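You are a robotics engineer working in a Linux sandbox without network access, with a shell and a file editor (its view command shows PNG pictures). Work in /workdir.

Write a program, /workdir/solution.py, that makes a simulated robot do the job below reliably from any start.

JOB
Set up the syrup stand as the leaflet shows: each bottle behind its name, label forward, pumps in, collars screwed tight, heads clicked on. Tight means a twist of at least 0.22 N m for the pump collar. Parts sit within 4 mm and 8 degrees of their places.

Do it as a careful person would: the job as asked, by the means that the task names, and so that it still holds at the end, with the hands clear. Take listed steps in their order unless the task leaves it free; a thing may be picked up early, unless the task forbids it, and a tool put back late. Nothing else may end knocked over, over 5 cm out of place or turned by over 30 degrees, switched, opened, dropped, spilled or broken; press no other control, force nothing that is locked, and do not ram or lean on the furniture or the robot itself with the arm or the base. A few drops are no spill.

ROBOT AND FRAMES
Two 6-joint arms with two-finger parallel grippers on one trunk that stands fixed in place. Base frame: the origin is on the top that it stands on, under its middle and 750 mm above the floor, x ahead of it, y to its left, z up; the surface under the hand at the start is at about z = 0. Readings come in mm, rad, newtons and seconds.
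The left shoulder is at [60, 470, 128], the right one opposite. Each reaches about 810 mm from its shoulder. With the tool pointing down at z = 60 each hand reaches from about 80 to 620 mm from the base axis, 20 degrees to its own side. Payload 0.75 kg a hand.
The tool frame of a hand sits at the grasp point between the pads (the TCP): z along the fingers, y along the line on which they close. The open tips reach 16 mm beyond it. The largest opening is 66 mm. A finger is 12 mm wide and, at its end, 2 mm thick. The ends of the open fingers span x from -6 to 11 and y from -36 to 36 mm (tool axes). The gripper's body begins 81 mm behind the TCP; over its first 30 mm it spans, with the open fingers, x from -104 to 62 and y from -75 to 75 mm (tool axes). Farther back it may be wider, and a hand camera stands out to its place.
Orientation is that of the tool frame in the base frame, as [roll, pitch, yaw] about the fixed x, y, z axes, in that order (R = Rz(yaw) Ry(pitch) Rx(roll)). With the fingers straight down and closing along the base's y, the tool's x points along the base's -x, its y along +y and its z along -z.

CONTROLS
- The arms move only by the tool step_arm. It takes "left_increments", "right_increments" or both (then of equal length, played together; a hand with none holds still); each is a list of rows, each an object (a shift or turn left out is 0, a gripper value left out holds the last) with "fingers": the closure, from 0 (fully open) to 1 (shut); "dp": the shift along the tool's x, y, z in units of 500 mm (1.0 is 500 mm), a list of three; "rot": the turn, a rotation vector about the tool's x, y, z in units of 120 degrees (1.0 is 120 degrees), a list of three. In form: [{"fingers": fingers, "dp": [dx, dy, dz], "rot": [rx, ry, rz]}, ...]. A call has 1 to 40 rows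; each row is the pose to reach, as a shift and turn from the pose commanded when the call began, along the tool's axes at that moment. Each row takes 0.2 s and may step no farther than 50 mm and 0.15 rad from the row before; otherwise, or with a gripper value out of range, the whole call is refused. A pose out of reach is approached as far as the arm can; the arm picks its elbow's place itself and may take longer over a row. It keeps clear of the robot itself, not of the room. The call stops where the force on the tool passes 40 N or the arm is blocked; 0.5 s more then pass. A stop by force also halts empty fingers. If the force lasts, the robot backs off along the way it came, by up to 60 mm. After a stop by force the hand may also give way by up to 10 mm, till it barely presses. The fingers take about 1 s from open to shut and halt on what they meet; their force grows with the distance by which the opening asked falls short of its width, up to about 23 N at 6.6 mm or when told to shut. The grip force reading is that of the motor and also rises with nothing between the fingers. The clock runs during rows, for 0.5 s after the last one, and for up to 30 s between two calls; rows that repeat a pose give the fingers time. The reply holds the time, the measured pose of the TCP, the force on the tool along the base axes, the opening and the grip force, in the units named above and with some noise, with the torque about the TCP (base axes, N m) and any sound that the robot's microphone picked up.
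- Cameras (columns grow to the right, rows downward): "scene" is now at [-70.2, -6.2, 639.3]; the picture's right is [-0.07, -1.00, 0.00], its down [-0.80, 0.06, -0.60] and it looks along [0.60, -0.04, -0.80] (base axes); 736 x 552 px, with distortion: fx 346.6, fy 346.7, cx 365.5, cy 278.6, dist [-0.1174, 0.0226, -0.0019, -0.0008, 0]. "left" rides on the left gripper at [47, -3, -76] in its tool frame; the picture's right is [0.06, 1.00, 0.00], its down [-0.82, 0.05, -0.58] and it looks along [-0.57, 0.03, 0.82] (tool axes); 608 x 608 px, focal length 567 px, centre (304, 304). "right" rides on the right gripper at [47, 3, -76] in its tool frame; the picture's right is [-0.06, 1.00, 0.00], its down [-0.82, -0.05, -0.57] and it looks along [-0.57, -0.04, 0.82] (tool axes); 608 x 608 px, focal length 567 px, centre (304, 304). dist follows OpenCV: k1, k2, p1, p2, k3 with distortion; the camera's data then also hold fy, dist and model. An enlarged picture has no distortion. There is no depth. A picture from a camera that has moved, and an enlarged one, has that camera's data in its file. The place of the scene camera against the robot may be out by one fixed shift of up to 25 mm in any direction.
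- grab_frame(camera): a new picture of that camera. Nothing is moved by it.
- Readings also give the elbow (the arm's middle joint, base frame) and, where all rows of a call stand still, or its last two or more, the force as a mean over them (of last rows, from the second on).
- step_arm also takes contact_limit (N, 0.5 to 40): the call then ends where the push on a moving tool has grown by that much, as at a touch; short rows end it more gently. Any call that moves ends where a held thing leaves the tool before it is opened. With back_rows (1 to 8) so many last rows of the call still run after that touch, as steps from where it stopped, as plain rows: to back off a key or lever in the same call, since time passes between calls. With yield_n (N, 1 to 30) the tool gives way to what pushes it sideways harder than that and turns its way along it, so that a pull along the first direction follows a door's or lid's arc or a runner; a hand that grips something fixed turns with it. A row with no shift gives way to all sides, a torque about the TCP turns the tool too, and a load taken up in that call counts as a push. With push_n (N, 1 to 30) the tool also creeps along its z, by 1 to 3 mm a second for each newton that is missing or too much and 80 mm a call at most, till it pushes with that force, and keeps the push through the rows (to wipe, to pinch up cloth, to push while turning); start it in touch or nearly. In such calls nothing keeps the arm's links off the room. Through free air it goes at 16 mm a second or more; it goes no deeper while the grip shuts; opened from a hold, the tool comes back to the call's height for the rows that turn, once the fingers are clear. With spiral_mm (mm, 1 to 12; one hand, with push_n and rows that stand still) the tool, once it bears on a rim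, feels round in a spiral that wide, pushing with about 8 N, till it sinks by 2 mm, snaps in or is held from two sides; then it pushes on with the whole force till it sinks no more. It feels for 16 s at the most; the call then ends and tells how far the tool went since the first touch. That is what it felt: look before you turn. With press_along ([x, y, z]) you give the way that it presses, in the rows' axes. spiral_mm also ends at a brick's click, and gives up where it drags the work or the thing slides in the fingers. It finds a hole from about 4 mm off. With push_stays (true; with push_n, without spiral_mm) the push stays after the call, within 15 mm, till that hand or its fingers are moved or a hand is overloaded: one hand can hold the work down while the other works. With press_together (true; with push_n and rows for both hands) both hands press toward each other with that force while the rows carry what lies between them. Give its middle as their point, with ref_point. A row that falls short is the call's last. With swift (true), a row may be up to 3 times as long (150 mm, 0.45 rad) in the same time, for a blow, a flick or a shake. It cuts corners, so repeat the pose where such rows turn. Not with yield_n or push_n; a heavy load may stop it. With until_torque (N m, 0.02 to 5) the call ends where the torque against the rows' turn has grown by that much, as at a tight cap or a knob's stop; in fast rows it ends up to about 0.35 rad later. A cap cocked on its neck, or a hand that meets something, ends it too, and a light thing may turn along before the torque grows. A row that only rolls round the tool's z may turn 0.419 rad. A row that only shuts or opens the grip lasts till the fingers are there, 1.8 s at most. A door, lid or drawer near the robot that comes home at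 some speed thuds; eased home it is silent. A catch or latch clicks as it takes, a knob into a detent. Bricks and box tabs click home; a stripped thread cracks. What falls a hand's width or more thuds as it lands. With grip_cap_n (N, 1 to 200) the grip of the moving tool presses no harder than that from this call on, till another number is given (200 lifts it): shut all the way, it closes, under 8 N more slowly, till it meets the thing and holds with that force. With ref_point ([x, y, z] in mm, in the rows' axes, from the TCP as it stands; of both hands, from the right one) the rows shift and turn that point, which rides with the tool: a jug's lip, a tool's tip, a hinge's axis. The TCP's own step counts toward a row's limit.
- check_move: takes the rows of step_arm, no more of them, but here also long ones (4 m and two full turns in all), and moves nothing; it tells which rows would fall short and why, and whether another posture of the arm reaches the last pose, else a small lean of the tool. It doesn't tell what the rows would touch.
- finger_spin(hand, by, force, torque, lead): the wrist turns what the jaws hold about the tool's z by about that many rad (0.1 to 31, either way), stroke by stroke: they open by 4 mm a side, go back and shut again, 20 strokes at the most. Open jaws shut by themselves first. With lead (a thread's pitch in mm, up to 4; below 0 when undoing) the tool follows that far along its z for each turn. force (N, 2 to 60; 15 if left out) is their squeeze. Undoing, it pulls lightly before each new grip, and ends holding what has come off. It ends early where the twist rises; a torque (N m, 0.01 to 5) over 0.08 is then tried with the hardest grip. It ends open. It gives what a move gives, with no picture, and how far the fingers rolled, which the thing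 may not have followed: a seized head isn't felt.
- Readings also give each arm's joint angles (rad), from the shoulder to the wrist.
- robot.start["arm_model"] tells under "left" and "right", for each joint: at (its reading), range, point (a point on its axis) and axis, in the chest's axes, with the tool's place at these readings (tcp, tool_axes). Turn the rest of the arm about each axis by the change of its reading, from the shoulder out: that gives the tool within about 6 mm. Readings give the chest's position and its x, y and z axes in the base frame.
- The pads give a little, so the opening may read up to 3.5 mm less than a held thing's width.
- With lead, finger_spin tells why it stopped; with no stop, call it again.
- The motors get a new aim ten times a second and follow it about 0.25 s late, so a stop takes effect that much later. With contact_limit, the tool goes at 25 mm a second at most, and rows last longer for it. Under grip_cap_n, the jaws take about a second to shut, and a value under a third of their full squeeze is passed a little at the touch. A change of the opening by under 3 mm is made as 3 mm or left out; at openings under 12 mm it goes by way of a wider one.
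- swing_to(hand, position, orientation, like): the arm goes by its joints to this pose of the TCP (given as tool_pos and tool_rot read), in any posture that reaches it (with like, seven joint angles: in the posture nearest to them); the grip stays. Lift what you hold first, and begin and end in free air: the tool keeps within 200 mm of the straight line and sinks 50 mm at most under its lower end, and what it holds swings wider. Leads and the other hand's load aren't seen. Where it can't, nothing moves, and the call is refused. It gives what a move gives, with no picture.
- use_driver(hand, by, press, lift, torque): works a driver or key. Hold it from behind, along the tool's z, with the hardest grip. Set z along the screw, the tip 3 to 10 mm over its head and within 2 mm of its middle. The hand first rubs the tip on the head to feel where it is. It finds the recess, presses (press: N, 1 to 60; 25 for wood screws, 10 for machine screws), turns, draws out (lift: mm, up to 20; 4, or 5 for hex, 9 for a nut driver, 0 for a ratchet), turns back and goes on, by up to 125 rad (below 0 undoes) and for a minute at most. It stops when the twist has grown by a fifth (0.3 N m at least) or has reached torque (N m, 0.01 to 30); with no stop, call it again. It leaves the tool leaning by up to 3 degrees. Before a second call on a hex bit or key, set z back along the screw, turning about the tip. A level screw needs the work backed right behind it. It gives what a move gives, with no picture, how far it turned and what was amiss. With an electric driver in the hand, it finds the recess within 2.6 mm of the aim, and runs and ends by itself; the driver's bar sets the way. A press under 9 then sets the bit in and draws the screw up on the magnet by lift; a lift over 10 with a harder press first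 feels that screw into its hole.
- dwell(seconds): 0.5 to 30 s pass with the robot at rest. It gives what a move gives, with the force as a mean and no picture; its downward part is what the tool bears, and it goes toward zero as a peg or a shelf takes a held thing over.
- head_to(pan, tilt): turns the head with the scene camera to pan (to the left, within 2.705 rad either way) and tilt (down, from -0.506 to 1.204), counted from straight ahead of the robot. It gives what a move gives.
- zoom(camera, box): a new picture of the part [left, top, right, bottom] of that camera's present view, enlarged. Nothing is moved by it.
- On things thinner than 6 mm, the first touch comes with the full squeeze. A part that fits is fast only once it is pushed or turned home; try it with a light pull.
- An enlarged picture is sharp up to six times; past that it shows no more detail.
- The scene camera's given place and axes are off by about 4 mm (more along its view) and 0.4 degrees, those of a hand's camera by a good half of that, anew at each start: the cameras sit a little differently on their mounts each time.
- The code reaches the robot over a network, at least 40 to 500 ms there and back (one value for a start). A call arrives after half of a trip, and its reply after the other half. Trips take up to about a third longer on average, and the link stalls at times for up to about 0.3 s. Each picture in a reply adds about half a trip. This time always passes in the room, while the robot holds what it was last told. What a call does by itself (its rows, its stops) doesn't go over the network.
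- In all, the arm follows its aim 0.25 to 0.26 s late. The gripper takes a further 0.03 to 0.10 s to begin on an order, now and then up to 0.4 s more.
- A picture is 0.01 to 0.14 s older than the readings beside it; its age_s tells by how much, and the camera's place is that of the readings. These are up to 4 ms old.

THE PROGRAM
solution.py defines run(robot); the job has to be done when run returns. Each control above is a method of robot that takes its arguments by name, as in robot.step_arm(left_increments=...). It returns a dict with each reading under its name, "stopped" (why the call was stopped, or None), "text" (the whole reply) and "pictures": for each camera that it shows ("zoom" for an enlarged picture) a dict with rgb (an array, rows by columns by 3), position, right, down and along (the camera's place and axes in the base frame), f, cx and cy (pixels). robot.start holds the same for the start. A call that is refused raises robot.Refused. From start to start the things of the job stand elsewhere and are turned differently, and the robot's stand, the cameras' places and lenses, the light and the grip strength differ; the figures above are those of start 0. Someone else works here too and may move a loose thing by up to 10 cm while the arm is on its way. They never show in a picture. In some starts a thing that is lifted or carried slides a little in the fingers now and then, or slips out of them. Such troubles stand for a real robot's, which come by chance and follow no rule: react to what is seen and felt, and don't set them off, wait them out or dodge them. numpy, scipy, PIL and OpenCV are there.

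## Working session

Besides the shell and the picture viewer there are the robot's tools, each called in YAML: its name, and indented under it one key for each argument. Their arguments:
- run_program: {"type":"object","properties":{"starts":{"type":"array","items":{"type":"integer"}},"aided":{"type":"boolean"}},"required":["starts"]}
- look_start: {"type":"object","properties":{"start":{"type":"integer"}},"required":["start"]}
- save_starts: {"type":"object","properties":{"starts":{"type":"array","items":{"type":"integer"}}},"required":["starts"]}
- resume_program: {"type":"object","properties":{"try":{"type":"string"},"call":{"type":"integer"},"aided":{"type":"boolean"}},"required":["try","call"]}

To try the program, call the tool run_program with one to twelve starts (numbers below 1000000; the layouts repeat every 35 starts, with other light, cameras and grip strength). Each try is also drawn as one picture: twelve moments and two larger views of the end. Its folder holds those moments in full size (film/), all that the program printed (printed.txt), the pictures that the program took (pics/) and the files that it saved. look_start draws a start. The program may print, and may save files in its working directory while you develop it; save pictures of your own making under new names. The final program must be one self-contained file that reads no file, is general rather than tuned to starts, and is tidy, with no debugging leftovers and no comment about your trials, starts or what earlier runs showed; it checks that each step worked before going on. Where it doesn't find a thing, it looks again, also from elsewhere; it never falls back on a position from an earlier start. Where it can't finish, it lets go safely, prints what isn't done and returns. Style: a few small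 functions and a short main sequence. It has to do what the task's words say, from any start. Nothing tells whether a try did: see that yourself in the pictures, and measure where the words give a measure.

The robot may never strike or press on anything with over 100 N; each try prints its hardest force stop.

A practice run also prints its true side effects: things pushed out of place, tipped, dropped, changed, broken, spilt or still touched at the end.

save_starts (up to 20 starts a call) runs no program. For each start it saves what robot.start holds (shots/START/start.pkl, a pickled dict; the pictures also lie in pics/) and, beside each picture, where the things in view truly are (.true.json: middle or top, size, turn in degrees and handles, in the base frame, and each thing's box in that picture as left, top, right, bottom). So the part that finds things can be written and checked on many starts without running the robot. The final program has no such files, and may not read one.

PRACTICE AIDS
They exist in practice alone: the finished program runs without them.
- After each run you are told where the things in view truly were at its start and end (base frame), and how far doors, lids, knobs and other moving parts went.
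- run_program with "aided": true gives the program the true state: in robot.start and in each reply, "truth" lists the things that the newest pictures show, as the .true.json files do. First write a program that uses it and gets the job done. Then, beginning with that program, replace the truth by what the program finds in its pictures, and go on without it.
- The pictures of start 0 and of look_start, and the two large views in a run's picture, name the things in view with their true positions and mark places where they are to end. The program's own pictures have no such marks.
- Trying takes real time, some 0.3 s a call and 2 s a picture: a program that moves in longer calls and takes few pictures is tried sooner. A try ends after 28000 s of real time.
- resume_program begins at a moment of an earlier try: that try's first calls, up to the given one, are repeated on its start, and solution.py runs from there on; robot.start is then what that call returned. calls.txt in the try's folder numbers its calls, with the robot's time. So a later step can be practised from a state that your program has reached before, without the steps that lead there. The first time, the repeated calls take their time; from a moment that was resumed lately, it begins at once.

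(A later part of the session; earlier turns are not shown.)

run_program:
  starts: [196,199,200,201,202,203,204,205,207,208,209,222]
  aided: true

```text
start 196: the program ran to its end; ended at 1347 s after 750 calls; force stops 0; side effects: none; picture: runs/036_start196/film.png
truly, at the start (base frame, mm): vanilla syrup middle [289.0, 280.0, 66.0], turned -115.0 degrees; dip pump middle [383.0, -205.0, 82.0], turned -90.0 degrees; cherry syrup middle [421.0, 167.0, 66.0], turned -110.0 degrees; dip pump middle [383.0, -260.0, 82.0], turned -90.0 degrees; mint syrup middle [201.0, 186.0, 66.0], turned -103.0 degrees; dip pump middle [383.0, -315.0, 82.0], turned -90.0 degrees; pump collar middle [149.0, -237.0, 10.0], turned -67.0 degrees; pump head middle [89.0, -319.0, 10.0], turned -23.0 degrees; pump collar middle [120.0, -158.0, 10.0], turned -88.0 degrees; pump head middle [264.0, -310.0, 10.0], turned -6.0 degrees; pump collar middle [223.0, -245.0, 10.0], turned 86.0 degrees; pump head middle [325.0, -278.0, 10.0], turned 29.0 degrees; crank middle [391.0, 451.0, 19.0], turned -93.0 degrees; domed thumb nut middle [333.0, 520.0, 10.0], turned -90.0 degrees; thumb nut middle [263.0, 520.0, 9.0], turned -90.0 degrees; grounds drawer middle [248.0, 409.0, 21.0], turned -86.0 degrees
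truly, at the end (base frame, mm): vanilla syrup middle [263.0, 55.0, 76.0], turned -92.0 degrees; dip pump middle [263.0, -114.0, 100.0], turned -89.0 degrees; cherry syrup middle [263.0, -30.0, 76.0], turned -92.0 degrees; dip pump middle [263.0, -31.0, 100.0], turned -94.0 degrees; mint syrup middle [263.0, -115.0, 76.0], turned -92.0 degrees; dip pump middle [263.0, 55.0, 100.0], turned -38.0 degrees; pump collar middle [263.0, 55.0, 140.0], turned -17.0 degrees; pump head middle [246.0, -31.0, 176.0], turned -90.0 degrees; pump collar middle [263.0, -115.0, 140.0], turned -99.0 degrees; pump head middle [246.0, 55.0, 176.0], turned -91.0 degrees; pump collar middle [263.0, -30.0, 140.0], turned 60.0 degrees; pump head middle [247.0, -114.0, 176.0], turned -90.0 degrees; domed thumb nut middle [333.0, 520.0, 10.0], turned -90.0 degrees; thumb nut middle [263.0, 520.0, 9.0], turned -90.0 degrees; crank middle [391.0, 451.0, 19.0], turned -93.0 degrees; grounds drawer middle [248.0, 409.0, 21.0], turned -86.0 degrees

start 199: the program ran to its end; ended at 1062 s after 699 calls; force stops 0; side effects: none; picture: runs/036_start199/film.png
truly, at the start (base frame, mm): vanilla syrup middle [300.0, 187.0, 66.0], turned -76.0 degrees; dip pump middle [383.0, -255.0, 82.0], turned -90.0 degrees; cherry syrup middle [380.0, -18.0, 66.0], turned -121.0 degrees; dip pump middle [383.0, -310.0, 82.0], turned -90.0 degrees; mint syrup middle [116.0, -4.0, 66.0], turned -67.0 degrees; dip pump middle [383.0, -365.0, 82.0], turned -90.0 degrees; pump collar middle [146.0, -197.0, 10.0], turned -85.0 degrees; pump head middle [56.0, -261.0, 10.0], turned -27.0 degrees; pump collar middle [200.0, -259.0, 10.0], turned -121.0 degrees; pump head middle [135.0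, -273.0, 10.0], turned 1.0 degrees; pump collar middle [308.0, -247.0, 10.0], turned -71.0 degrees; pump head middle [272.0, -408.0, 10.0], turned 40.0 degrees; mill case middle [313.0, 610.0, 53.0], turned -90.0 degrees; thumb nut middle [263.0, 470.0, 9.0], turned -90.0 degrees; domed thumb nut middle [333.0, 470.0, 10.0], turned -90.0 degrees; thumb nut middle [198.0, 470.0, 9.0], turned -90.0 degrees
truly, at the end (base frame, mm): vanilla syrup middle [263.0, 4.0, 76.0], turned -90.0 degrees; dip pump middle [263.0, 4.0, 100.0], turned -44.0 degrees; cherry syrup middle [263.0, -80.0, 76.0], turned -92.0 degrees; dip pump middle [263.0, -164.0, 100.0], turned -92.0 degrees; mint syrup middle [263.0, -165.0, 76.0], turned -92.0 degrees; dip pump middle [263.0, -80.0, 100.0], turned -80.0 degrees; pump collar middle [263.0, 4.0, 140.0], turned 10.0 degrees; pump head middle [247.0, 5.0, 176.0], turned -91.0 degrees; pump collar middle [263.0, -80.0, 140.0], turned -131.0 degrees; pump head middle [247.0, -80.0, 176.0], turned -91.0 degrees; pump collar middle [263.0, -165.0, 140.0], turned -117.0 degrees; pump head middle [246.0, -164.0, 176.0], turned -91.0 degrees; mill case middle [313.0, 610.0, 53.0], turned -90.0 degrees; domed thumb nut middle [333.0, 470.0, 10.0], turned -90.0 degrees; thumb nut middle [263.0, 470.0, 9.0], turned -90.0 degrees; thumb nut middle [198.0, 470.0, 9.0], turned -90.0 degrees

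start 200: the program ran to its end; ended at 1376 s after 709 calls; force stops 0; side effects: none; picture: runs/036_start200/film.png
truly, at the start (base frame, mm): vanilla syrup middle [247.0, 154.0, 66.0], turned -94.0 degrees; dip pump middle [383.0, -305.0, 82.0], turned -90.0 degrees; cherry syrup middle [373.0, 107.0, 66.0], turned 34.0 degrees; dip pump middle [383.0, -360.0, 82.0], turned -90.0 degrees; mint syrup middle [282.0, 67.0, 66.0], turned -96.0 degrees; dip pump middle [383.0, -415.0, 82.0], turned -90.0 degrees; pump collar middle [163.0, -223.0, 10.0], turned -84.0 degrees; pump head middle [138.0, -353.0, 10.0], turned -101.0 degrees; pump collar middle [157.0, -286.0, 10.0], turned -113.0 degrees; pump head middle [194.0, -431.0, 10.0], turned -22.0 degrees; pump collar middle [271.0, -306.0, 10.0], turned -107.0 degrees; pump head middle [261.0, -368.0, 10.0], turned 88.0 degrees; mill case middle [313.0, 560.0, 53.0], turned -90.0 degrees; mill leaflet middle [567.0, 560.0, 133.0], turned -90.0 degrees; domed thumb nut middle [333.0, 420.0, 10.0], turned -90.0 degrees; crank middle [391.0, 351.0, 19.0], turned -93.0 degrees
truly, at the end (base frame, mm): vanilla syrup middle [263.0, -45.0, 76.0], turned -92.0 degrees; dip pump middle [263.0, -215.0, 100.0], turned -92.0 degrees; cherry syrup middle [263.0, -130.0, 76.0], turned -92.0 degrees; dip pump middle [263.0, -130.0, 100.0], turned -90.0 degrees; mint syrup middle [263.0, -215.0, 76.0], turned -91.0 degrees; dip pump middle [264.0, -45.0, 100.0], turned -92.0 degrees; pump collar middle [263.0, -130.0, 140.0], turned -94.0 degrees; pump head middle [246.0, -215.0, 176.0], turned -90.0 degrees; pump collar middle [263.0, -45.0, 140.0], turned -123.0 degrees; pump head middle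 [246.0, -130.0, 176.0], turned -89.0 degrees; pump collar middle [263.0, -215.0, 140.0], turned -104.0 degrees; pump head middle [247.0, -45.0, 176.0], turned -90.0 degrees; mill case middle [313.0, 560.0, 53.0], turned -90.0 degrees; domed thumb nut middle [333.0, 420.0, 10.0], turned -90.0 degrees; thumb nut middle [263.0, 420.0, 9.0], turned -90.0 degrees; thumb nut middle [198.0, 420.0, 9.0], turned -90.0 degrees
Trying again: the fingers met something on their way to a head.
Trying again: the fingers met something on their way to a head.

start 201: the program ran to its end; ended at 1276 s after 480 calls; force stops 0; side effects: none; picture: runs/036_start201/film.png
truly, at the start (base frame, mm): vanilla syrup middle [208.0, 188.0, 66.0], turned -172.0 degrees; dip pump middle [383.0, -255.0, 82.0], turned -90.0 degrees; cherry syrup middle [315.0, 155.0, 66.0], turned 130.0 degrees; dip pump middle [383.0, -310.0, 82.0], turned -90.0 degrees; mint syrup middle [119.0, 77.0, 66.0], turned -59.0 degrees; dip pump middle [383.0, -365.0, 82.0], turned -90.0 degrees; pump collar middle [152.0, -207.0, 10.0], turned -68.0 degrees; pump head middle [169.0, -292.0, 10.0], turned 3.0 degrees; pump collar middle [240.0, -291.0, 10.0], turned -70.0 degrees; pump head middle [242.0, -402.0, 10.0], turned -18.0 degrees; pump collar middle [327.0, -292.0, 10.0], turned -93.0 degrees; pump head middle [303.0, -369.0, 10.0], turned -21.0 degrees; mill case middle [313.0, 610.0, 53.0], turned -90.0 degrees; thumb nut middle [263.0, 470.0, 9.0], turned -90.0 degrees; domed thumb nut middle [333.0, 470.0, 10.0], turned -90.0 degrees; thumb nut middle [198.0, 470.0, 9.0], turned -90.0 degrees
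truly, at the end (base frame, mm): vanilla syrup middle [206.0, 188.0, 66.0], turned -167.0 degrees; dip pump middle [383.0, -255.0, 82.0], turned -90.0 degrees; cherry syrup middle [277.0, 201.0, 25.0], turned -153.0 degrees; dip pump middle [383.0, -310.0, 82.0], turned -90.0 degrees; mint syrup middle [263.0, -164.0, 76.0], turned -91.0 degrees; dip pump middle [383.0, -365.0, 82.0], turned -90.0 degrees; pump collar middle [152.0, -207.0, 10.0], turned -68.0 degrees; pump head middle [169.0, -292.0, 10.0], turned 3.0 degrees; pump collar middle [240.0, -291.0, 10.0], turned -70.0 degrees; pump head middle [242.0, -402.0, 10.0], turned -18.0 degrees; pump collar middle [327.0, -292.0, 10.0], turned -93.0 degrees; pump head middle [303.0, -369.0, 10.0], turned -21.0 degrees; mill case middle [313.0, 610.0, 53.0], turned -90.0 degrees; domed thumb nut middle [333.0, 470.0, 10.0], turned -90.0 degrees; thumb nut middle [263.0, 470.0, 9.0], turned -90.0 degrees; crank middle [391.0, 401.0, 19.0], turned -93.0 degrees
Trying again: the left hand was stopped on its way.
Trying again: a bottle is not to be found.
Trying again: the fingers missed a bottle.
Trying again: a bottle is not to be found.
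Trying again: a bottle is not to be found.
Stopped: a bottle is not to be found. Not done: [['pump in', 'collar on', 'collar tight', 'head on', 'head clicked'], ['bottle in', 'pump in', 'collar on', 'collar tight', 'head on', 'head clicked'], ['bottle in', 'pump in', 'collar on', 'collar tight', 'head on', 'head clicked']]

start 202: the program ran to its end; ended at 1236 s after 683 calls; force stops 0; side effects: none; picture: runs/036_start202/film.png
truly, at the start (base frame, mm): vanilla syrup middle [185.0, 183.0, 66.0], turned -90.0 degrees; dip pump middle [383.0, -255.0, 82.0], turned -90.0 degrees; cherry syrup middle [366.0, 46.0, 66.0], turned -40.0 degrees; dip pump middle [383.0, -310.0, 82.0], turned -90.0 degrees; mint syrup middle [281.0, 122.0, 66.0], turned -125.0 degrees; dip pump middle [383.0, -365.0, 82.0], turned -90.0 degrees; pump collar middle [86.0, -194.0, 10.0], turned -74.0 degrees; pump head middle [89.0, -277.0, 10.0], turned -10.0 degrees; pump collar middle [188.0, -280.0, 10.0], turned -165.0 degrees; pump head middle [189.0, -341.0, 10.0], turned -66.0 degrees; pump collar middle [332.0, -282.0, 10.0], turned -83.0 degrees; pump head middle [301.0, -367.0, 10.0], turned -12.0 degrees; crank middle [391.0, 401.0, 19.0], turned -93.0 degrees; domed thumb nut middle [333.0, 470.0, 10.0], turned -90.0 degrees; mill case middle [313.0, 610.0, 53.0], turned -90.0 degrees; mill leaflet middle [567.0, 610.0, 133.0], turned -90.0 degrees
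truly, at the end (base frame, mm): vanilla syrup middle [262.0, 5.0, 76.0], turned -91.0 degrees; dip pump middle [262.0, -165.0, 100.0], turned -89.0 degrees; cherry syrup middle [263.0, -79.0, 76.0], turned -91.0 degrees; dip pump middle [263.0, -79.0, 100.0], turned -41.0 degrees; mint syrup middle [263.0, -165.0, 76.0], turned -91.0 degrees; dip pump middle [262.0, 5.0, 100.0], turned -38.0 degrees; pump collar middle [262.0, 5.0, 140.0], turned -25.0 degrees; pump head middle [246.0, 6.0, 176.0], turned -91.0 degrees; pump collar middle [263.0, -79.0, 140.0], turned -178.0 degrees; pump head middle [247.0, -79.0, 176.0], turned -90.0 degrees; pump collar middle [263.0, -165.0, 140.0], turned -92.0 degrees; pump head middle [246.0, -165.0, 176.0], turned -91.0 degrees; mill case middle [313.0, 610.0, 53.0], turned -90.0 degrees; domed thumb nut middle [333.0, 470.0, 10.0], turned -90.0 degrees; thumb nut middle [263.0, 470.0, 9.0], turned -90.0 degrees; crank middle [391.0, 401.0, 19.0], turned -93.0 degrees

start 203: the program ran to its end; ended at 1097 s after 690 calls; force stops 0; side effects: none; picture: runs/036_start203/film.png
truly, at the start (base frame, mm): vanilla syrup middle [335.0, 253.0, 66.0], turned -71.0 degrees; dip pump middle [383.0, -205.0, 82.0], turned -90.0 degrees; cherry syrup middle [326.0, 166.0, 66.0], turned -109.0 degrees; dip pump middle [383.0, -260.0, 82.0], turned -90.0 degrees; mint syrup middle [154.0, 172.0, 66.0], turned -60.0 degrees; dip pump middle [383.0, -315.0, 82.0], turned -90.0 degrees; pump collar middle [112.0, -189.0, 10.0], turned -84.0 degrees; pump head middle [160.0, -270.0, 10.0], turned -45.0 degrees; pump collar middle [244.0, -219.0, 10.0], turned -91.0 degrees; pump head middle [228.0,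 -293.0, 10.0], turned -18.0 degrees; pump collar middle [367.0, -123.0, 10.0], turned -96.0 degrees; pump head middle [307.0, -213.0, 10.0], turned 3.0 degrees; syrup stand middle [263.0, -30.0, 17.0], turned -90.0 degrees; syrup leaflet middle [519.0, -24.0, 133.0], turned -91.0 degrees
truly, at the end (base frame, mm): vanilla syrup middle [263.0, 55.0, 76.0], turned -92.0 degrees; dip pump middle [262.0, -115.0, 100.0], turned -93.0 degrees; cherry syrup middle [263.0, -30.0, 76.0], turned -93.0 degrees; dip pump middle [263.0, -29.0, 100.0], turned -36.0 degrees; mint syrup middle [262.0, -115.0, 76.0], turned -91.0 degrees; dip pump middle [263.0, 55.0, 100.0], turned -123.0 degrees; pump collar middle [263.0, 55.0, 140.0], turned -39.0 degrees; pump head middle [246.0, -29.0, 176.0], turned -91.0 degrees; pump collar middle [263.0, -30.0, 140.0], turned -88.0 degrees; pump head middle [246.0, 56.0, 176.0], turned -92.0 degrees; pump collar middle [262.0, -115.0, 140.0], turned -77.0 degrees; pump head middle [246.0, -115.0, 176.0], turned -89.0 degrees; domed thumb nut middle [333.0, 520.0, 10.0], turned -90.0 degrees; thumb nut middle [263.0, 520.0, 9.0], turned -90.0 degrees; crank middle [391.0, 451.0, 19.0], turned -93.0 degrees; mill case middle [313.0, 660.0, 53.0], turned -90.0 degrees

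start 204: the program ran to its end; ended at 1305 s after 705 calls; force stops 0; side effects: none; picture: runs/036_start204/film.png
truly, at the start (base frame, mm): vanilla syrup middle [382.0, 192.0, 66.0], turned -169.0 degrees; dip pump middle [383.0, -255.0, 82.0], turned -90.0 degrees; cherry syrup middle [377.0, 15.0, 66.0], turned 141.0 degrees; dip pump middle [383.0, -310.0, 82.0], turned -90.0 degrees; mint syrup middle [124.0, 52.0, 66.0], turned -68.0 degrees; dip pump middle [383.0, -365.0, 82.0], turned -90.0 degrees; pump collar middle [146.0, -215.0, 10.0], turned -124.0 degrees; pump head middle [130.0, -319.0, 10.0], turned -169.0 degrees; pump collar middle [378.0, -133.0, 10.0], turned -117.0 degrees; pump head middle [229.0, -362.0, 10.0], turned -42.0 degrees; pump collar middle [299.0, -259.0, 10.0], turned -111.0 degrees; pump head middle [292.0, -399.0, 10.0], turned -4.0 degrees; crank middle [391.0, 401.0, 19.0], turned -93.0 degrees; domed thumb nut middle [333.0, 470.0, 10.0], turned -90.0 degrees; mill case middle [313.0, 610.0, 53.0], turned -90.0 degrees; mill leaflet middle [567.0, 610.0, 133.0], turned -90.0 degrees
truly, at the end (base frame, mm): vanilla syrup middle [262.0, 4.0, 76.0], turned -91.0 degrees; dip pump middle [263.0, -165.0, 100.0], turned -92.0 degrees; cherry syrup middle [263.0, -80.0, 76.0], turned -92.0 degrees; dip pump middle [263.0, -81.0, 100.0], turned 45.0 degrees; mint syrup middle [263.0, -165.0, 76.0], turned -92.0 degrees; dip pump middle [263.0, 5.0, 100.0], turned -92.0 degrees; pump collar middle [262.0, 4.0, 140.0], turned -99.0 degrees; pump head middle [246.0, 5.0, 176.0], turned -90.0 degrees; pump collar middle [263.0, -80.0, 140.0], turned -127.0 degrees; pump head middle [246.0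, -81.0, 176.0], turned -89.0 degrees; pump collar middle [263.0, -165.0, 140.0], turned -124.0 degrees; pump head middle [246.0, -165.0, 176.0], turned -89.0 degrees; mill case middle [313.0, 610.0, 53.0], turned -90.0 degrees; domed thumb nut middle [333.0, 470.0, 10.0], turned -90.0 degrees; thumb nut middle [263.0, 470.0, 9.0], turned -90.0 degrees; crank middle [391.0, 401.0, 19.0], turned -93.0 degrees

start 205: the program ran to its end; ended at 1148 s after 768 calls; force stops 0; side effects: none; picture: runs/036_start205/film.png
truly, at the start (base frame, mm): vanilla syrup middle [292.0, 239.0, 66.0], turned 75.0 degrees; dip pump middle [383.0, -205.0, 82.0], turned -90.0 degrees; cherry syrup middle [387.0, 160.0, 66.0], turned -82.0 degrees; dip pump middle [383.0, -260.0, 82.0], turned -90.0 degrees; mint syrup middle [94.0, 102.0, 66.0], turned -66.0 degrees; dip pump middle [383.0, -315.0, 82.0], turned -90.0 degrees; pump collar middle [103.0, -160.0, 10.0], turned -94.0 degrees; pump head middle [293.0, -217.0, 10.0], turned 8.0 degrees; pump collar middle [356.0, -133.0, 10.0], turned -14.0 degrees; pump head middle [128.0, -297.0, 10.0], turned -23.0 degrees; pump collar middle [225.0, -236.0, 10.0], turned -90.0 degrees; pump head middle [223.0, -299.0, 10.0], turned -119.0 degrees; thumb nut middle [263.0, 520.0, 9.0], turned -90.0 degrees; grounds drawer middle [248.0, 409.0, 21.0], turned -86.0 degrees; domed thumb nut middle [333.0, 520.0, 10.0], turned -90.0 degrees; crank middle [391.0, 451.0, 19.0], turned -93.0 degrees
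truly, at the end (base frame, mm): vanilla syrup middle [263.0, 54.0, 76.0], turned -91.0 degrees; dip pump middle [263.0, -115.0, 100.0], turned -92.0 degrees; cherry syrup middle [263.0, -30.0, 76.0], turned -92.0 degrees; dip pump middle [263.0, -29.0, 100.0], turned -91.0 degrees; mint syrup middle [263.0, -115.0, 76.0], turned -91.0 degrees; dip pump middle [263.0, 55.0, 100.0], turned -106.0 degrees; pump collar middle [263.0, 54.0, 140.0], turned -45.0 degrees; pump head middle [246.0, -115.0, 176.0], turned -91.0 degrees; pump collar middle [263.0, -115.0, 140.0], turned 7.0 degrees; pump head middle [246.0, -29.0, 176.0], turned -91.0 degrees; pump collar middle [263.0, -30.0, 140.0], turned 3.0 degrees; pump head middle [246.0, 55.0, 176.0], turned -92.0 degrees; domed thumb nut middle [333.0, 520.0, 10.0], turned -90.0 degrees; thumb nut middle [263.0, 520.0, 9.0], turned -90.0 degrees; crank middle [391.0, 451.0, 19.0], turned -93.0 degrees; grounds drawer middle [248.0, 409.0, 21.0], turned -86.0 degrees
Trying again: a bottle has slipped from the fingers.

start 207: the program ran to its end; ended at 1238 s after 690 calls; force stops 0; side effects: none; picture: runs/036_start207/film.png
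truly, at the start (base frame, mm): vanilla syrup middle [206.0, 218.0, 66.0], turned -94.0 degrees; dip pump middle [383.0, -255.0, 82.0], turned -90.0 degrees; cherry syrup middle [292.0, 118.0, 66.0], turned -100.0 degrees; dip pump middle [383.0, -310.0, 82.0], turned -90.0 degrees; mint syrup middle [123.0, 40.0, 66.0], turned -141.0 degrees; dip pump middle [383.0, -365.0, 82.0], turned -90.0 degrees; pump collar middle [146.0, -285.0, 10.0], turned -84.0 degrees; pump head middle [86.0, -249.0, 10.0], turned 10.0 degrees; pump collar middle [161.0, -203.0, 10.0], turned 16.0 degrees; pump head middle [163.0, -363.0, 10.0], turned -26.0 degrees; pump collar middle [231.0, -286.0, 10.0], turned -108.0 degrees; pump head middle [334.0, -286.0, 10.0], turned -18.0 degrees; crank middle [391.0, 401.0, 19.0], turned -93.0 degrees; domed thumb nut middle [333.0, 470.0, 10.0], turned -90.0 degrees; mill case middle [313.0, 610.0, 53.0], turned -90.0 degrees; mill leaflet middle [567.0, 610.0, 133.0], turned -90.0 degrees
truly, at the end (base frame, mm): vanilla syrup middle [264.0, 5.0, 76.0], turned -91.0 degrees; dip pump middle [262.0, -166.0, 100.0], turned -91.0 degrees; cherry syrup middle [263.0, -79.0, 76.0], turned -90.0 degrees; dip pump middle [263.0, -79.0, 100.0], turned -90.0 degrees; mint syrup middle [263.0, -165.0, 76.0], turned -91.0 degrees; dip pump middle [264.0, 5.0, 100.0], turned -92.0 degrees; pump collar middle [263.0, -79.0, 140.0], turned -94.0 degrees; pump head middle [247.0, 5.0, 176.0], turned -91.0 degrees; pump collar middle [263.0, -165.0, 140.0], turned 6.0 degrees; pump head middle [246.0, -79.0, 176.0], turned -90.0 degrees; pump collar middle [264.0, 5.0, 140.0], turned -110.0 degrees; pump head middle [246.0, -165.0, 176.0], turned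 -91.0 degrees; mill case middle [313.0, 610.0, 53.0], turned -90.0 degrees; thumb nut middle [263.0, 470.0, 9.0], turned -90.0 degrees; domed thumb nut middle [333.0, 470.0, 10.0], turned -90.0 degrees; thumb nut middle [198.0, 470.0, 9.0], turned -90.0 degrees

start 208: the program ran to its end; ended at 1060 s after 697 calls; force stops 0; side effects: none; picture: runs/036_start208/film.png
truly, at the start (base frame, mm): vanilla syrup middle [192.0, 200.0, 66.0], turned -101.0 degrees; dip pump middle [383.0, -255.0, 82.0], turned -90.0 degrees; cherry syrup middle [311.0, 126.0, 66.0], turned -108.0 degrees; dip pump middle [383.0, -310.0, 82.0], turned -90.0 degrees; mint syrup middle [174.0, -28.0, 66.0], turned -87.0 degrees; dip pump middle [383.0, -365.0, 82.0], turned -90.0 degrees; pump collar middle [80.0, -184.0, 10.0], turned -97.0 degrees; pump head middle [170.0, -389.0, 10.0], turned 19.0 degrees; pump collar middle [164.0, -252.0, 10.0], turned -95.0 degrees; pump head middle [239.0, -326.0, 10.0], turned -3.0 degrees; pump collar middle [318.0, -256.0, 10.0], turned -104.0 degrees; pump head middle [284.0, -368.0, 10.0], turned -6.0 degrees; crank middle [391.0, 401.0, 19.0], turned -93.0 degrees; domed thumb nut middle [333.0, 470.0, 10.0], turned -90.0 degrees; mill case middle [313.0, 610.0, 53.0], turned -90.0 degrees; mill leaflet middle [567.0, 610.0, 133.0], turned -90.0 degrees
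truly, at the end (base frame, mm): vanilla syrup middle [263.0, 5.0, 76.0], turned -92.0 degrees; dip pump middle [263.0, -80.0, 100.0], turned -15.0 degrees; cherry syrup middle [263.0, -165.0, 76.0], turned -92.0 degrees; dip pump middle [263.0, -165.0, 100.0], turned -79.0 degrees; mint syrup middle [263.0, -79.0, 76.0], turned -91.0 degrees; dip pump middle [264.0, 5.0, 100.0], turned 46.0 degrees; pump collar middle [263.0, 5.0, 140.0], turned -71.0 degrees; pump head middle [247.0, -165.0, 176.0], turned -89.0 degrees; pump collar middle [263.0, -79.0, 140.0], turned -106.0 degrees; pump head middle [247.0, 5.0, 176.0], turned -91.0 degrees; pump collar middle [263.0, -165.0, 140.0], turned -116.0 degrees; pump head middle [246.0, -80.0, 176.0], turned -89.0 degrees; mill case middle [313.0, 610.0, 53.0], turned -90.0 degrees; domed thumb nut middle [333.0, 470.0, 10.0], turned -90.0 degrees; thumb nut middle [263.0, 470.0, 9.0], turned -90.0 degrees; crank middle [391.0, 401.0, 19.0], turned -93.0 degrees

start 209: the program ran to its end; ended at 1085 s after 693 calls; force stops 0; side effects: none; picture: runs/036_start209/film.png
truly, at the start (base frame, mm): vanilla syrup middle [358.0, 261.0, 66.0], turned -98.0 degrees; dip pump middle [383.0, -205.0, 82.0], turned -90.0 degrees; cherry syrup middle [404.0, 119.0, 66.0], turned -102.0 degrees; dip pump middle [383.0, -260.0, 82.0], turned -90.0 degrees; mint syrup middle [101.0, 129.0, 66.0], turned -88.0 degrees; dip pump middle [383.0, -315.0, 82.0], turned -90.0 degrees; pump collar middle [145.0, -225.0, 10.0], turned -79.0 degrees; pump head middle [101.0, -320.0, 10.0], turned 52.0 degrees; pump collar middle [215.0, -227.0, 10.0], turned -69.0 degrees; pump head middle [189.0, -343.0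, 10.0], turned -2.0 degrees; pump collar middle [310.0, -239.0, 10.0], turned -45.0 degrees; pump head middle [244.0, -305.0, 10.0], turned -2.0 degrees; thumb nut middle [263.0, 520.0, 9.0], turned -90.0 degrees; grounds drawer middle [248.0, 409.0, 21.0], turned -86.0 degrees; domed thumb nut middle [333.0, 520.0, 10.0], turned -90.0 degrees; crank middle [391.0, 451.0, 19.0], turned -93.0 degrees
truly, at the end (base frame, mm): vanilla syrup middle [262.0, 54.0, 76.0], turned -90.0 degrees; dip pump middle [263.0, -115.0, 100.0], turned -72.0 degrees; cherry syrup middle [264.0, -30.0, 76.0], turned -91.0 degrees; dip pump middle [262.0, 55.0, 100.0], turned -92.0 degrees; mint syrup middle [263.0, -115.0, 76.0], turned -92.0 degrees; dip pump middle [264.0, -30.0, 100.0], turned -50.0 degrees; pump collar middle [264.0, -30.0, 140.0], turned -60.0 degrees; pump head middle [246.0, -115.0, 176.0], turned -90.0 degrees; pump collar middle [262.0, 54.0, 140.0], turned -58.0 degrees; pump head middle [247.0, -30.0, 176.0], turned -89.0 degrees; pump collar middle [263.0, -115.0, 140.0], turned -82.0 degrees; pump head middle [245.0, 55.0, 176.0], turned -92.0 degrees; domed thumb nut middle [333.0, 520.0, 10.0], turned -90.0 degrees; thumb nut middle [263.0, 520.0, 9.0], turned -90.0 degrees; crank middle [391.0, 451.0, 19.0], turned -93.0 degrees; grounds drawer middle [248.0, 409.0, 21.0], turned -86.0 degrees

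start 222: the program ran to its end; ended at 1277 s after 810 calls; force stops 0; side effects: none; picture: runs/036_start222/film.png
truly, at the start (base frame, mm): vanilla syrup middle [293.0, 111.0, 66.0], turned 94.0 degrees; dip pump middle [383.0, -255.0, 82.0], turned -90.0 degrees; cherry syrup middle [408.0, 82.0, 66.0], turned 5.0 degrees; dip pump middle [383.0, -310.0, 82.0], turned -90.0 degrees; mint syrup middle [200.0, 126.0, 66.0], turned -92.0 degrees; dip pump middle [383.0, -365.0, 82.0], turned -90.0 degrees; pump collar middle [87.0, -174.0, 10.0], turned -52.0 degrees; pump head middle [91.0, -302.0, 10.0], turned 20.0 degrees; pump collar middle [169.0, -253.0, 10.0], turned -64.0 degrees; pump head middle [162.0, -343.0, 10.0], turned -10.0 degrees; pump collar middle [264.0, -272.0, 10.0], turned -91.0 degrees; pump head middle [298.0, -375.0, 10.0], turned 11.0 degrees; crank middle [391.0, 401.0, 19.0], turned -93.0 degrees; domed thumb nut middle [333.0, 470.0, 10.0], turned -90.0 degrees; mill case middle [313.0, 610.0, 53.0], turned -90.0 degrees; mill leaflet middle [567.0, 610.0, 133.0], turned -90.0 degrees
truly, at the end (base frame, mm): vanilla syrup middle [262.0, 5.0, 76.0], turned -91.0 degrees; dip pump middle [263.0, -165.0, 100.0], turned -91.0 degrees; cherry syrup middle [263.0, -80.0, 76.0], turned -93.0 degrees; dip pump middle [263.0, -80.0, 100.0], turned -63.0 degrees; mint syrup middle [263.0, -165.0, 76.0], turned -92.0 degrees; dip pump middle [263.0, 5.0, 100.0], turned -61.0 degrees; pump collar middle [262.0, 5.0, 140.0], turned -17.0 degrees; pump head middle [246.0, -80.0, 176.0], turned -90.0 degrees; pump collar middle [263.0, -80.0, 140.0], turned -76.0 degrees; pump head middle [246.0, 5.0, 176.0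], turned -89.0 degrees; pump collar middle [263.0, -165.0, 140.0], turned -148.0 degrees; pump head middle [246.0, -164.0, 176.0], turned -90.0 degrees; mill case middle [313.0, 610.0, 53.0], turned -90.0 degrees; domed thumb nut middle [333.0, 470.0, 10.0], turned -90.0 degrees; thumb nut middle [263.0, 470.0, 9.0], turned -90.0 degrees; crank middle [391.0, 401.0, 19.0], turned -93.0 degrees
Trying again: a pump does not go home.
Trying again: a head is not where it should be.
```

```bash
cd /workdir; python3 tmp/summ.py 'runs/036*'; echo; grep -v 'cal sup\|travel' runs/036_start208/log.txt | head -40 | cut -c1-260
```

```text
036_start196  b:-0 b:1 b:0 p:0 p:-0 p:-1 c:3 c:-0 c:0 h:0,1 h:-1 h:1,0, 
      twist 0.31--0.03/3 0.38-0.05/3 0.37--0.01/3 heard snap snap snap
036_start199  b:-1 b:-1 b:3 p:-0 p:-1 p:-2 c:16 c:12 c:16 h:1 h:1 h:1, 
      twist 0.43-0.04/3 0.35--0.00/3 0.50-0.06/3 heard snap snap snap
036_start200  b:1 b:0 b:0 p:-1 p:-1 p:-1 c:0 c:0 c:1 h:1 h:! the fingers met something! h:! the fingers met something! h:-1 h:0, 
      twist 0.36-0.01/3 0.37--0.04/3 0.47-0.03/3 heard snap snap snap
036_start201  b:-0 b:! the left hand was stopped! b:! a bottle is not to be fou! b:! the fingers missed a bott! b:! a bottle is not to be fou! b:! a bottle is not to be fou! b:!!! #473 t1267 Stopped: a b! 
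      twist  heard 
036_start202  b:-1 b:2 b:2 p:-1 p:-1 p:-0 c:1 c:16 c:1 h:1 h:1 h:1, 
      twist 0.35--0.01/3 0.38-0.03/3 0.35-0.00/3 heard snap snap snap
036_start203  b:-0 b:1 b:-0 p:-1 p:-2 p:-1 c:16 c:1 c:0 h:1 h:2 h:-0, 
      twist 0.36-0.01/3 0.37-0.02/3 0.41-0.00/3 heard snap snap snap
036_start204  b:-1 b:-1 b:-1 p:-1 p:-2 p:-1 c:0 c:0 c:-1 h:1 h:3 h:1, 
      twist 0.39-0.05/3 0.33--0.01/3 0.38-0.01/3 heard snap snap snap
036_start205  b:0,-1 b:1 b:! a bottle has slipped from! b:-0 p:-0 p:-1 p:-1 c:1 c:0 c:0 h:1 h:2 h:-0, 
      twist 0.41-0.04/3 0.47-0.02/3 0.37-0.01/3 heard snap snap snap
036_start207  b:-1 b:-0 b:3 p:-0 p:-1 p:-1 c:0 c:0 c:0 h:6,1 h:2 h:2, 
      twist 0.47-0.04/3 0.40-0.02/3 0.39-0.05/3 heard snap snap snap
036_start208  b:0 b:-0 b:1 p:-0 p:-2 p:-1 c:16 c:0 c:0 h:-0 h:1 h:-0, 
      twist 0.35-0.01/3 0.35-0.01/3 0.38-0.01/3 heard snap snap snap
036_start209  b:1 b:0 b:-0 p:1 p:-0 p:-1 c:1 c:-1 c:0 h:1 h:0 h:3,0, 
      twist 0.41-0.02/3 0.34--0.01/3 0.35--0.04/3 heard snap snap snap
036_start222  b:-1 b:0 b:-0 p:-1 p:115,111,115,! a pump does not go home.!-1 p:116,-1 p:-1 c:-0 c:-0 c:-0 h:-0 h:! a head is not where it sh! h:1 h:1, 
      twist 0.44-0.02/3 0.36--0.00/3 0.33--0.00/3 heard snap snap snap

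#5 t5 FOUND stand [('(262.0 -72.2 0.2 yaw -0 lean 0.0)', 0.84, 0)]
    #6 t5 find_furniture S o001_stand (262.7 -72.1 0.0 yaw -0 lean 0.0) moved [ 0.8  0.1 -0.1] [-0.  -0.  -0.1] sup 0.92 
#6 t5 FOUND leaflet [('(531.7 47.3 -0.3 yaw 14 lean 0.0)', 0.78, 0)]
#6 t5 FOUND rack [('(382.9 -302.8 -0.1 yaw 0 lean 0.0)', 0.82, 0)]
OFF [-0.27  7.94  0.  ]
slots [115, 149, 37] stand (262.7 -72.1 0.0 yaw -0 lean 0.0) sunk 0.05
#8 t5 FOUND bottle [('(174.1 -19.8 -0.0 yaw 2 lean 0.0)', 0.87, 119), ('(310.4 133.7 -0.2 yaw 72 lean 0.0)', 0.86, 8), ('(192.4 207.9 -0.6 yaw 79 lean 0.0)', 0.83, 37)]
#8 t5 FOUND collar [('(79.8 -175.0 0.0 yaw 0 lean 0.0)', 0.93, 0), ('(317.4 -248.8 0.1 yaw 0 lean 0.0)', 0.91, 0), ('(163.0 -244.3 -0.3 yaw -0 lean 0.0)', 0.85, 0)]
#8 t5 FOUND head [('(284.5 -344.1 -0.1 yaw -99 lean 0.0)', 0.84, 0), ('(162.5 -365.5 -0.0 yaw -71 lean 0.0)', 0.82, 0), ('(238.6 -302.0 -0.0 yaw -97 lean 0.0)', 0.8, 0)]
CAL left [-1.1   0.48  0.2   3.61 -1.02 -1.1  -2.17  1.26  2.01 -0.06  0.03  0.02 -2.57  4.42  0.51  0.1  -0.24 -0.05]
CAL right [-1.6   0.15 -0.02  5.    1.09 -1.43 -0.53  0.98  0.32  0.05  0.28  0.13  2.66  3.26 -0.01  0.27 -0.21 -0.06]
    #36 t133 track S o002_stand (262.7 -72.1 0.0 yaw -0 lean 0.0) moved [-0.  0.  0.] [-0. -0.  0.] sup 0.94 
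    #37 t133 track S o003_rack (382.3 -302.8 -0.1 yaw -0 lean 0.0) moved [-0.6  0.  -0. ] [-0.   0.  -0.3] sup 0.82 
== #39 t133 bottle in -85
    #40 t133 read_faces S o004_bottle (311.0 133.9 -1.5 yaw 72 lean 0.0) moved [ 0.6  0.2 -1.4] [-0.   0.  -0.3] sup 0.80 ERR [ 0.2 -0.  -1.5] yaw -90 TILT 0
   faces {90: 1.0, 180: 0.0}
   #40 t133 PICK bottle (310.4 133.7 -0.2 yaw 162 lean 0.0) cost 40
    #43 t148 sight H o005_bottle (310.8 134.1 -0.6 yaw 162 lean 0.0) moved [ 0.4  0.4 -0.4] [-0.  -0.  -0.3] sup 0.62 ERR [ 0.1  0.1 -0.6] yaw 0 TILT 0
     #47 t153 creep 3  off [-0.   1.3 -1. ] z/F 11.7/-0 5.1/-0 -1.0/-0 lat 13.9 7.3 1.3
    #48 t153 sight H o006_bottle (310.4 133.5 -0.3 yaw 162 lean 0.0) moved [-0.4 -0.5  0.3] [-0.  -0.   0.4] sup 0.61 ERR [-0.3 -0.4 -0.3] yaw 0 TILT 0
     #51 t156 settle 3 [ 0.3 -1.4 -0.1]
    #55 t160 gauge S o007_bottle (310.2 129.8 27.6 yaw 163 lean 2.4) moved [-1.2 -1.  -2.3] [0.9 0.8 0.3] sup 0.84 ERR [-0.  -0.3  0.5] yaw 0 TILT 3
    #55 t160 gauge S o008_bottle (311.5 130.3 25.2 yaw 163 lean 2.5) moved [ 0.2 -0.5 -4.7] [1.  0.7 0.3] sup 0.86 ERR [ 1.5  0.2 -1.9] yaw 0 TILT 3
    #55 t160 gauge H o009_bottle (310.2 128.2 27.1 yaw 163 lean 2.5) moved [ 0.1 -1.6 -0.5] [ 0.2 -0.2 -0.2] sup 0.67 ERR [ 0.3 -1.9  0. ] yaw 0 TILT 3
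    #55 t160 gauge H o010_bottle (310.2 128.2 27.1 yaw 163 lean 2.5) moved [ 0.1 -1.6 -0.4] [ 0.2 -0.2 -0.2] sup 0.66 ERR [ 0.3 -1.9  0. ] yaw 0 TILT 3
   #55 t160 PICKED bottle right open 25.9 grip pt [ 1.1  1.7 13.9]
    #57 t165 track S o011_stand (262.7 -72.0 -0.0 yaw -0 lean 0.0) moved [-0.  0. -0.] [-0. -0.  0.] sup 0.86 ERR [-0.  0. -0.] yaw 180 TILT 0
    #59 t165 gauge S o012_bottle (260.5 -152.7 61.4 yaw 180 lean 1.2) moved [-1.2  1.7 -0.5] [ 0.8 -0.1  0.3] sup 0.82 ERR [-0.2  0.4 -0.6] yaw 1 TILT 1
    #59 t165 gauge S o013_bottle (260.3 -152.6 62.0 yaw 180 lean 1.2) moved [-1.5  1.8  0.1] [ 0.8 -0.1  0.3] sup 0.81 ERR [-0.6  0.6 -0. ] yaw 1 TILT 1
    #59 t165 gauge H o014_bottle (261.7 -155.8 61.7 yaw 180 lean 1.2) moved [ 1.2 -3.2  0.3] [-0.   0.  -0.1] sup 0.58 ERR [ 0.9 -2.7 -0.3] yaw 1 TILT 1
    #59 t165 gauge H o015_bottle (261.7 -156.2 61.8 yaw 180 lean 1.2) moved [ 1.2 -3.5  0.4] [ 0.   0.  -0.1] sup 0.66 ERR [ 1.  -3.1 -0.2] yaw 1 TILT 1
    #59 t165 take_aim H o016_stand (262.7 -72.0 0.1 yaw -0 lean 0.0) moved [-0.   0.1  0.1] [ 0.  0. -0.] sup 0.43 ERR [-0.   0.1  0.1] yaw 180 TILT 0
    #63 t169 gauge S o017_bottle (263.9 -152.5 50.4 yaw 180 lean 0.4) moved [-1.1  3.5 -0.3] [-0.1 -0.   0.1] sup 0.81 ERR [-1.1  0.3 -0.7] yaw 1 TILT 1
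    #63 t169 gauge S o018_bottle (263.5 -152.3 51.2 yaw 180 lean 0.4) moved [-1.6  3.7  0.6] [-0.   0.1 -0. ] sup 0.81 ERR [-1.7  0.5  0.2] yaw 1 TILT 1
    #63 t169 gauge H o019_bottle (264.8 -155.8 50.7 yaw 180 lean 0.3) moved [ 0.9 -3.3  0.3] [ 0.  -0.1 -0.1] sup 0.63 ERR [-0.1 -2.9 -0.3] yaw 1 TILT 1
    #63 t169 gauge H o020_bottle (264.7 -155.9 50.7 yaw 180 lean 0.2) moved [ 0.8 -3.3  0.3] [ 0.  -0.2 -0.1] sup 0.65 ERR [-0.1 -3.  -0.3] yaw 1 TILT 1
     #64 t171 settle 1 [-0.6  0.5 -0.8]
     #76 t183 creep 12  off [-0.2  0.9  4.5] z/F 27.2/-1 24.1/2 18.9/-1 14.5/-2 13.2/-0 8.0/-1 4.7/1 4.5/9 4.5/-8 lat 0.5 0.5 0.2 0.9 0.9
    #78 t183 gauge S o021_bottle (259.3 -155.4 9.6 yaw 179 lean 1.9) moved [-3.8 -1.3 -1.3] [ 1.8 -1.2 -0.1] sup 0.71 ERR [-2.8  1.2 -1.5] yaw 0 TILT 2
    #78 t183 gauge S o022_bottle (261.8 -156.4 11.3 yaw 180 lean 2.0) moved [-1.3 -2.3  0.5] [2.5 0.2 0.1] sup 0.76 ERR [-2.   0.9  0.2] yaw 1 TILT 2
```

```bash
cd /workdir; grep -v 'cal sup' runs/036_start201/log.txt | awk '/== .* bottle in/{n++} n>=2' | head -70 | cut -c1-230
```

```text
== #85 t193 bottle in 0
    #86 t193 read_faces S o029_bottle (323.4 155.0 -2.0 yaw 40 lean 0.0) moved [ 0.6  0.2 -1. ] [-0. -0.  1.] sup 0.77 ERR [-1.6  0.2 -2. ] yaw 0 TILT 0
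   faces {180: 0.0}
   #87 t201 travel left (200.1 290.8 215.0 yaw -51 tilt 15)
    #88 t201 read_faces H o030_bottle (323.1 154.7 -1.2 yaw 40 lean 0.0) moved [ 0.3 -0.1 -0.3] [-0.  -0.   0.5] sup 0.87 ERR [-1.9 -0.1 -1.2] yaw -0 TILT 0
   faces {180: 0.0, 90: 0.0}
   #90 t211 travel right (344.6 -25.8 215.0 yaw 99 tilt 15)
    #91 t211 read_faces H o031_bottle (323.7 156.0 -1.0 yaw 38 lean 0.0) moved [ 0.9  1.2 -0.1] [ 0.   0.  -0.9] sup 0.72 ERR [-1.3  1.2 -1. ] yaw -2 TILT 0
   faces {180: 0.0, 90: 0.0, 270: 0.0}
   #91 t211 PICK bottle (322.8 154.8 -0.9 yaw 39 lean 0.0) cost 64
   #95 t232 travel left (340.2 148.2 171.1 yaw 159 tilt 20)
    #96 t232 sight H o032_bottle (322.1 155.4 -0.4 yaw 40 lean 0.0) moved [-0.7  0.6  0.5] [ 0.  -0.   1.1] sup 0.72 ERR [-2.9  0.6 -0.4] yaw 0 TILT 0
     #100 t237 creep 3  off [0.9 0.3 0.3] z/F 16.8/1 8.6/1 0.3/0 lat 4.6 3.4 0.9
    #101 t237 sight H o033_bottle (322.0 155.0 0.1 yaw 40 lean 0.0) moved [-0.1 -0.4  0.5] [ 0.  -0.  -0.5] sup 0.60 ERR [-3.   0.2  0.1] yaw -0 TILT 0
     #103 t240 settle 2 [-0.7 -0.1  0.4]
    #107 t243 gauge S o034_bottle (320.4 158.3 35.0 yaw 41 lean 1.0) moved [-1.3  0.2 -1.6] [-0.3 -0.5  0.4] sup 0.88 ERR [-1.3  0.3 -1. ] yaw 1 TILT 1
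    #107 t243 gauge S o035_bottle (320.5 158.4 34.8 yaw 41 lean 1.0) moved [-1.1  0.2 -1.8] [-0.3 -0.5  0.5] sup 0.86 ERR [-1.2  0.4 -1.3] yaw 1 TILT 1
    #107 t243 gauge H o036_bottle (319.5 158.8 35.5 yaw 40 lean 1.2) moved [-0.8  0.5  0.5] [ 0.2  0.  -0.2] sup 0.66 ERR [-2.   0.7 -0.5] yaw 0 TILT 1
    #107 t243 gauge H o037_bottle (319.6 159.0 35.7 yaw 40 lean 1.3) moved [-0.8  0.7  0.7] [ 0.3 -0.  -0.2] sup 0.66 ERR [-2.   0.7 -0.3] yaw 0 TILT 1
   #107 t243 PICKED bottle left open 26.7 grip pt [-1.7  0.9 11.5]
      [108 step_arm t=249] stopped in row 12 (left hand): the held thing left the tool  
!! #108 t249 Trying again: the left hand was stopped on its way.
    #112 t260 track S o038_stand (273.0 -80.2 -0.0 yaw 0 lean 0.0) moved [ 0. -0. -0.] [-0.  0.  0.] sup 0.93 
    #113 t260 track S o039_rack (395.0 -310.5 -0.8 yaw 0 lean 0.0) moved [-0.2  0.2  0. ] [-0.   0.   0.3] sup 0.81 
#115 t260 FOUND bottle []
== #115 t260 bottle in 0
   #116 t271 travel right (311.1 -417.5 215.0 yaw 10 tilt 0)
#117 t271 FOUND bottle []
   #118 t275 travel right (383.5 -324.6 215.0 yaw 23 tilt 15)
#119 t275 FOUND bottle []
   #120 t279 travel right (246.5 -278.0 215.0 yaw 44 tilt 0)
#121 t279 FOUND bottle []
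   #123 t288 travel left (173.3 326.8 215.0 yaw -49 tilt 0)
#124 t288 FOUND bottle []
   #125 t293 travel left (123.7 66.5 215.0 yaw -80 tilt 0)
#126 t293 FOUND bottle []
   #127 t298 travel left (97.1 264.8 215.0 yaw -77 tilt 0)
#128 t298 FOUND bottle []
   #130 t306 travel right (159.7 -457.1 215.0 yaw 3 tilt 15)
#131 t306 FOUND bottle []
   #132 t312 travel right (204.0 -19.0 215.0 yaw 71 tilt 0)
#133 t312 FOUND bottle []
   #135 t323 travel left (39.1 271.0 215.0 yaw -93 tilt 0)
#136 t323 FOUND bottle []
   #138 t331 travel right (311.4 -480.4 215.0 yaw -4 tilt 0)
#139 t331 FOUND bottle []
   #140 t335 travel right (265.2 -345.7 215.0 yaw 29 tilt 0)
#141 t335 FOUND bottle []
   #143 t344 travel left (82.3 391.9 215.0 yaw -68 tilt 15)
#144 t344 FOUND bottle []
   #145 t349 travel left (263.2 50.0 215.0 yaw -63 tilt 0)
#146 t349 FOUND bottle []
   #148 t361 travel right (46.1 -447.6 215.0 yaw 103 tilt 0)
#149 t361 FOUND bottle []
   #151 t374 travel left (30.4 380.6 215.0 yaw -103 tilt 15)
#152 t374 FOUND bottle []
   #153 t380 travel left (324.6 306.9 215.0 yaw -30 tilt 0)
#154 t380 FOUND bottle []
   #155 t384 travel left (90.5 437.5 215.0 yaw -35 tilt 0)
#156 t384 FOUND bottle []
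   #158 t392 travel right (103.3 -368.8 215.0 yaw 62 tilt 0)
#159 t392 FOUND bottle []
   #161 t403 travel left (254.7 124.6 215.0 yaw -59 tilt 0)
#162 t403 FOUND bottle []
   #164 t412 travel right (92.1 -322.0 215.0 yaw 75 tilt 0)
#165 t412 FOUND bottle []
   #167 t423 travel left (215.2 56.4 215.0 yaw -68 tilt 0)
#168 t423 FOUND bottle []
   #170 t434 travel right (38.9 -209.9 215.0 yaw 93 tilt 0)
#171 t434 FOUND bottle []
```

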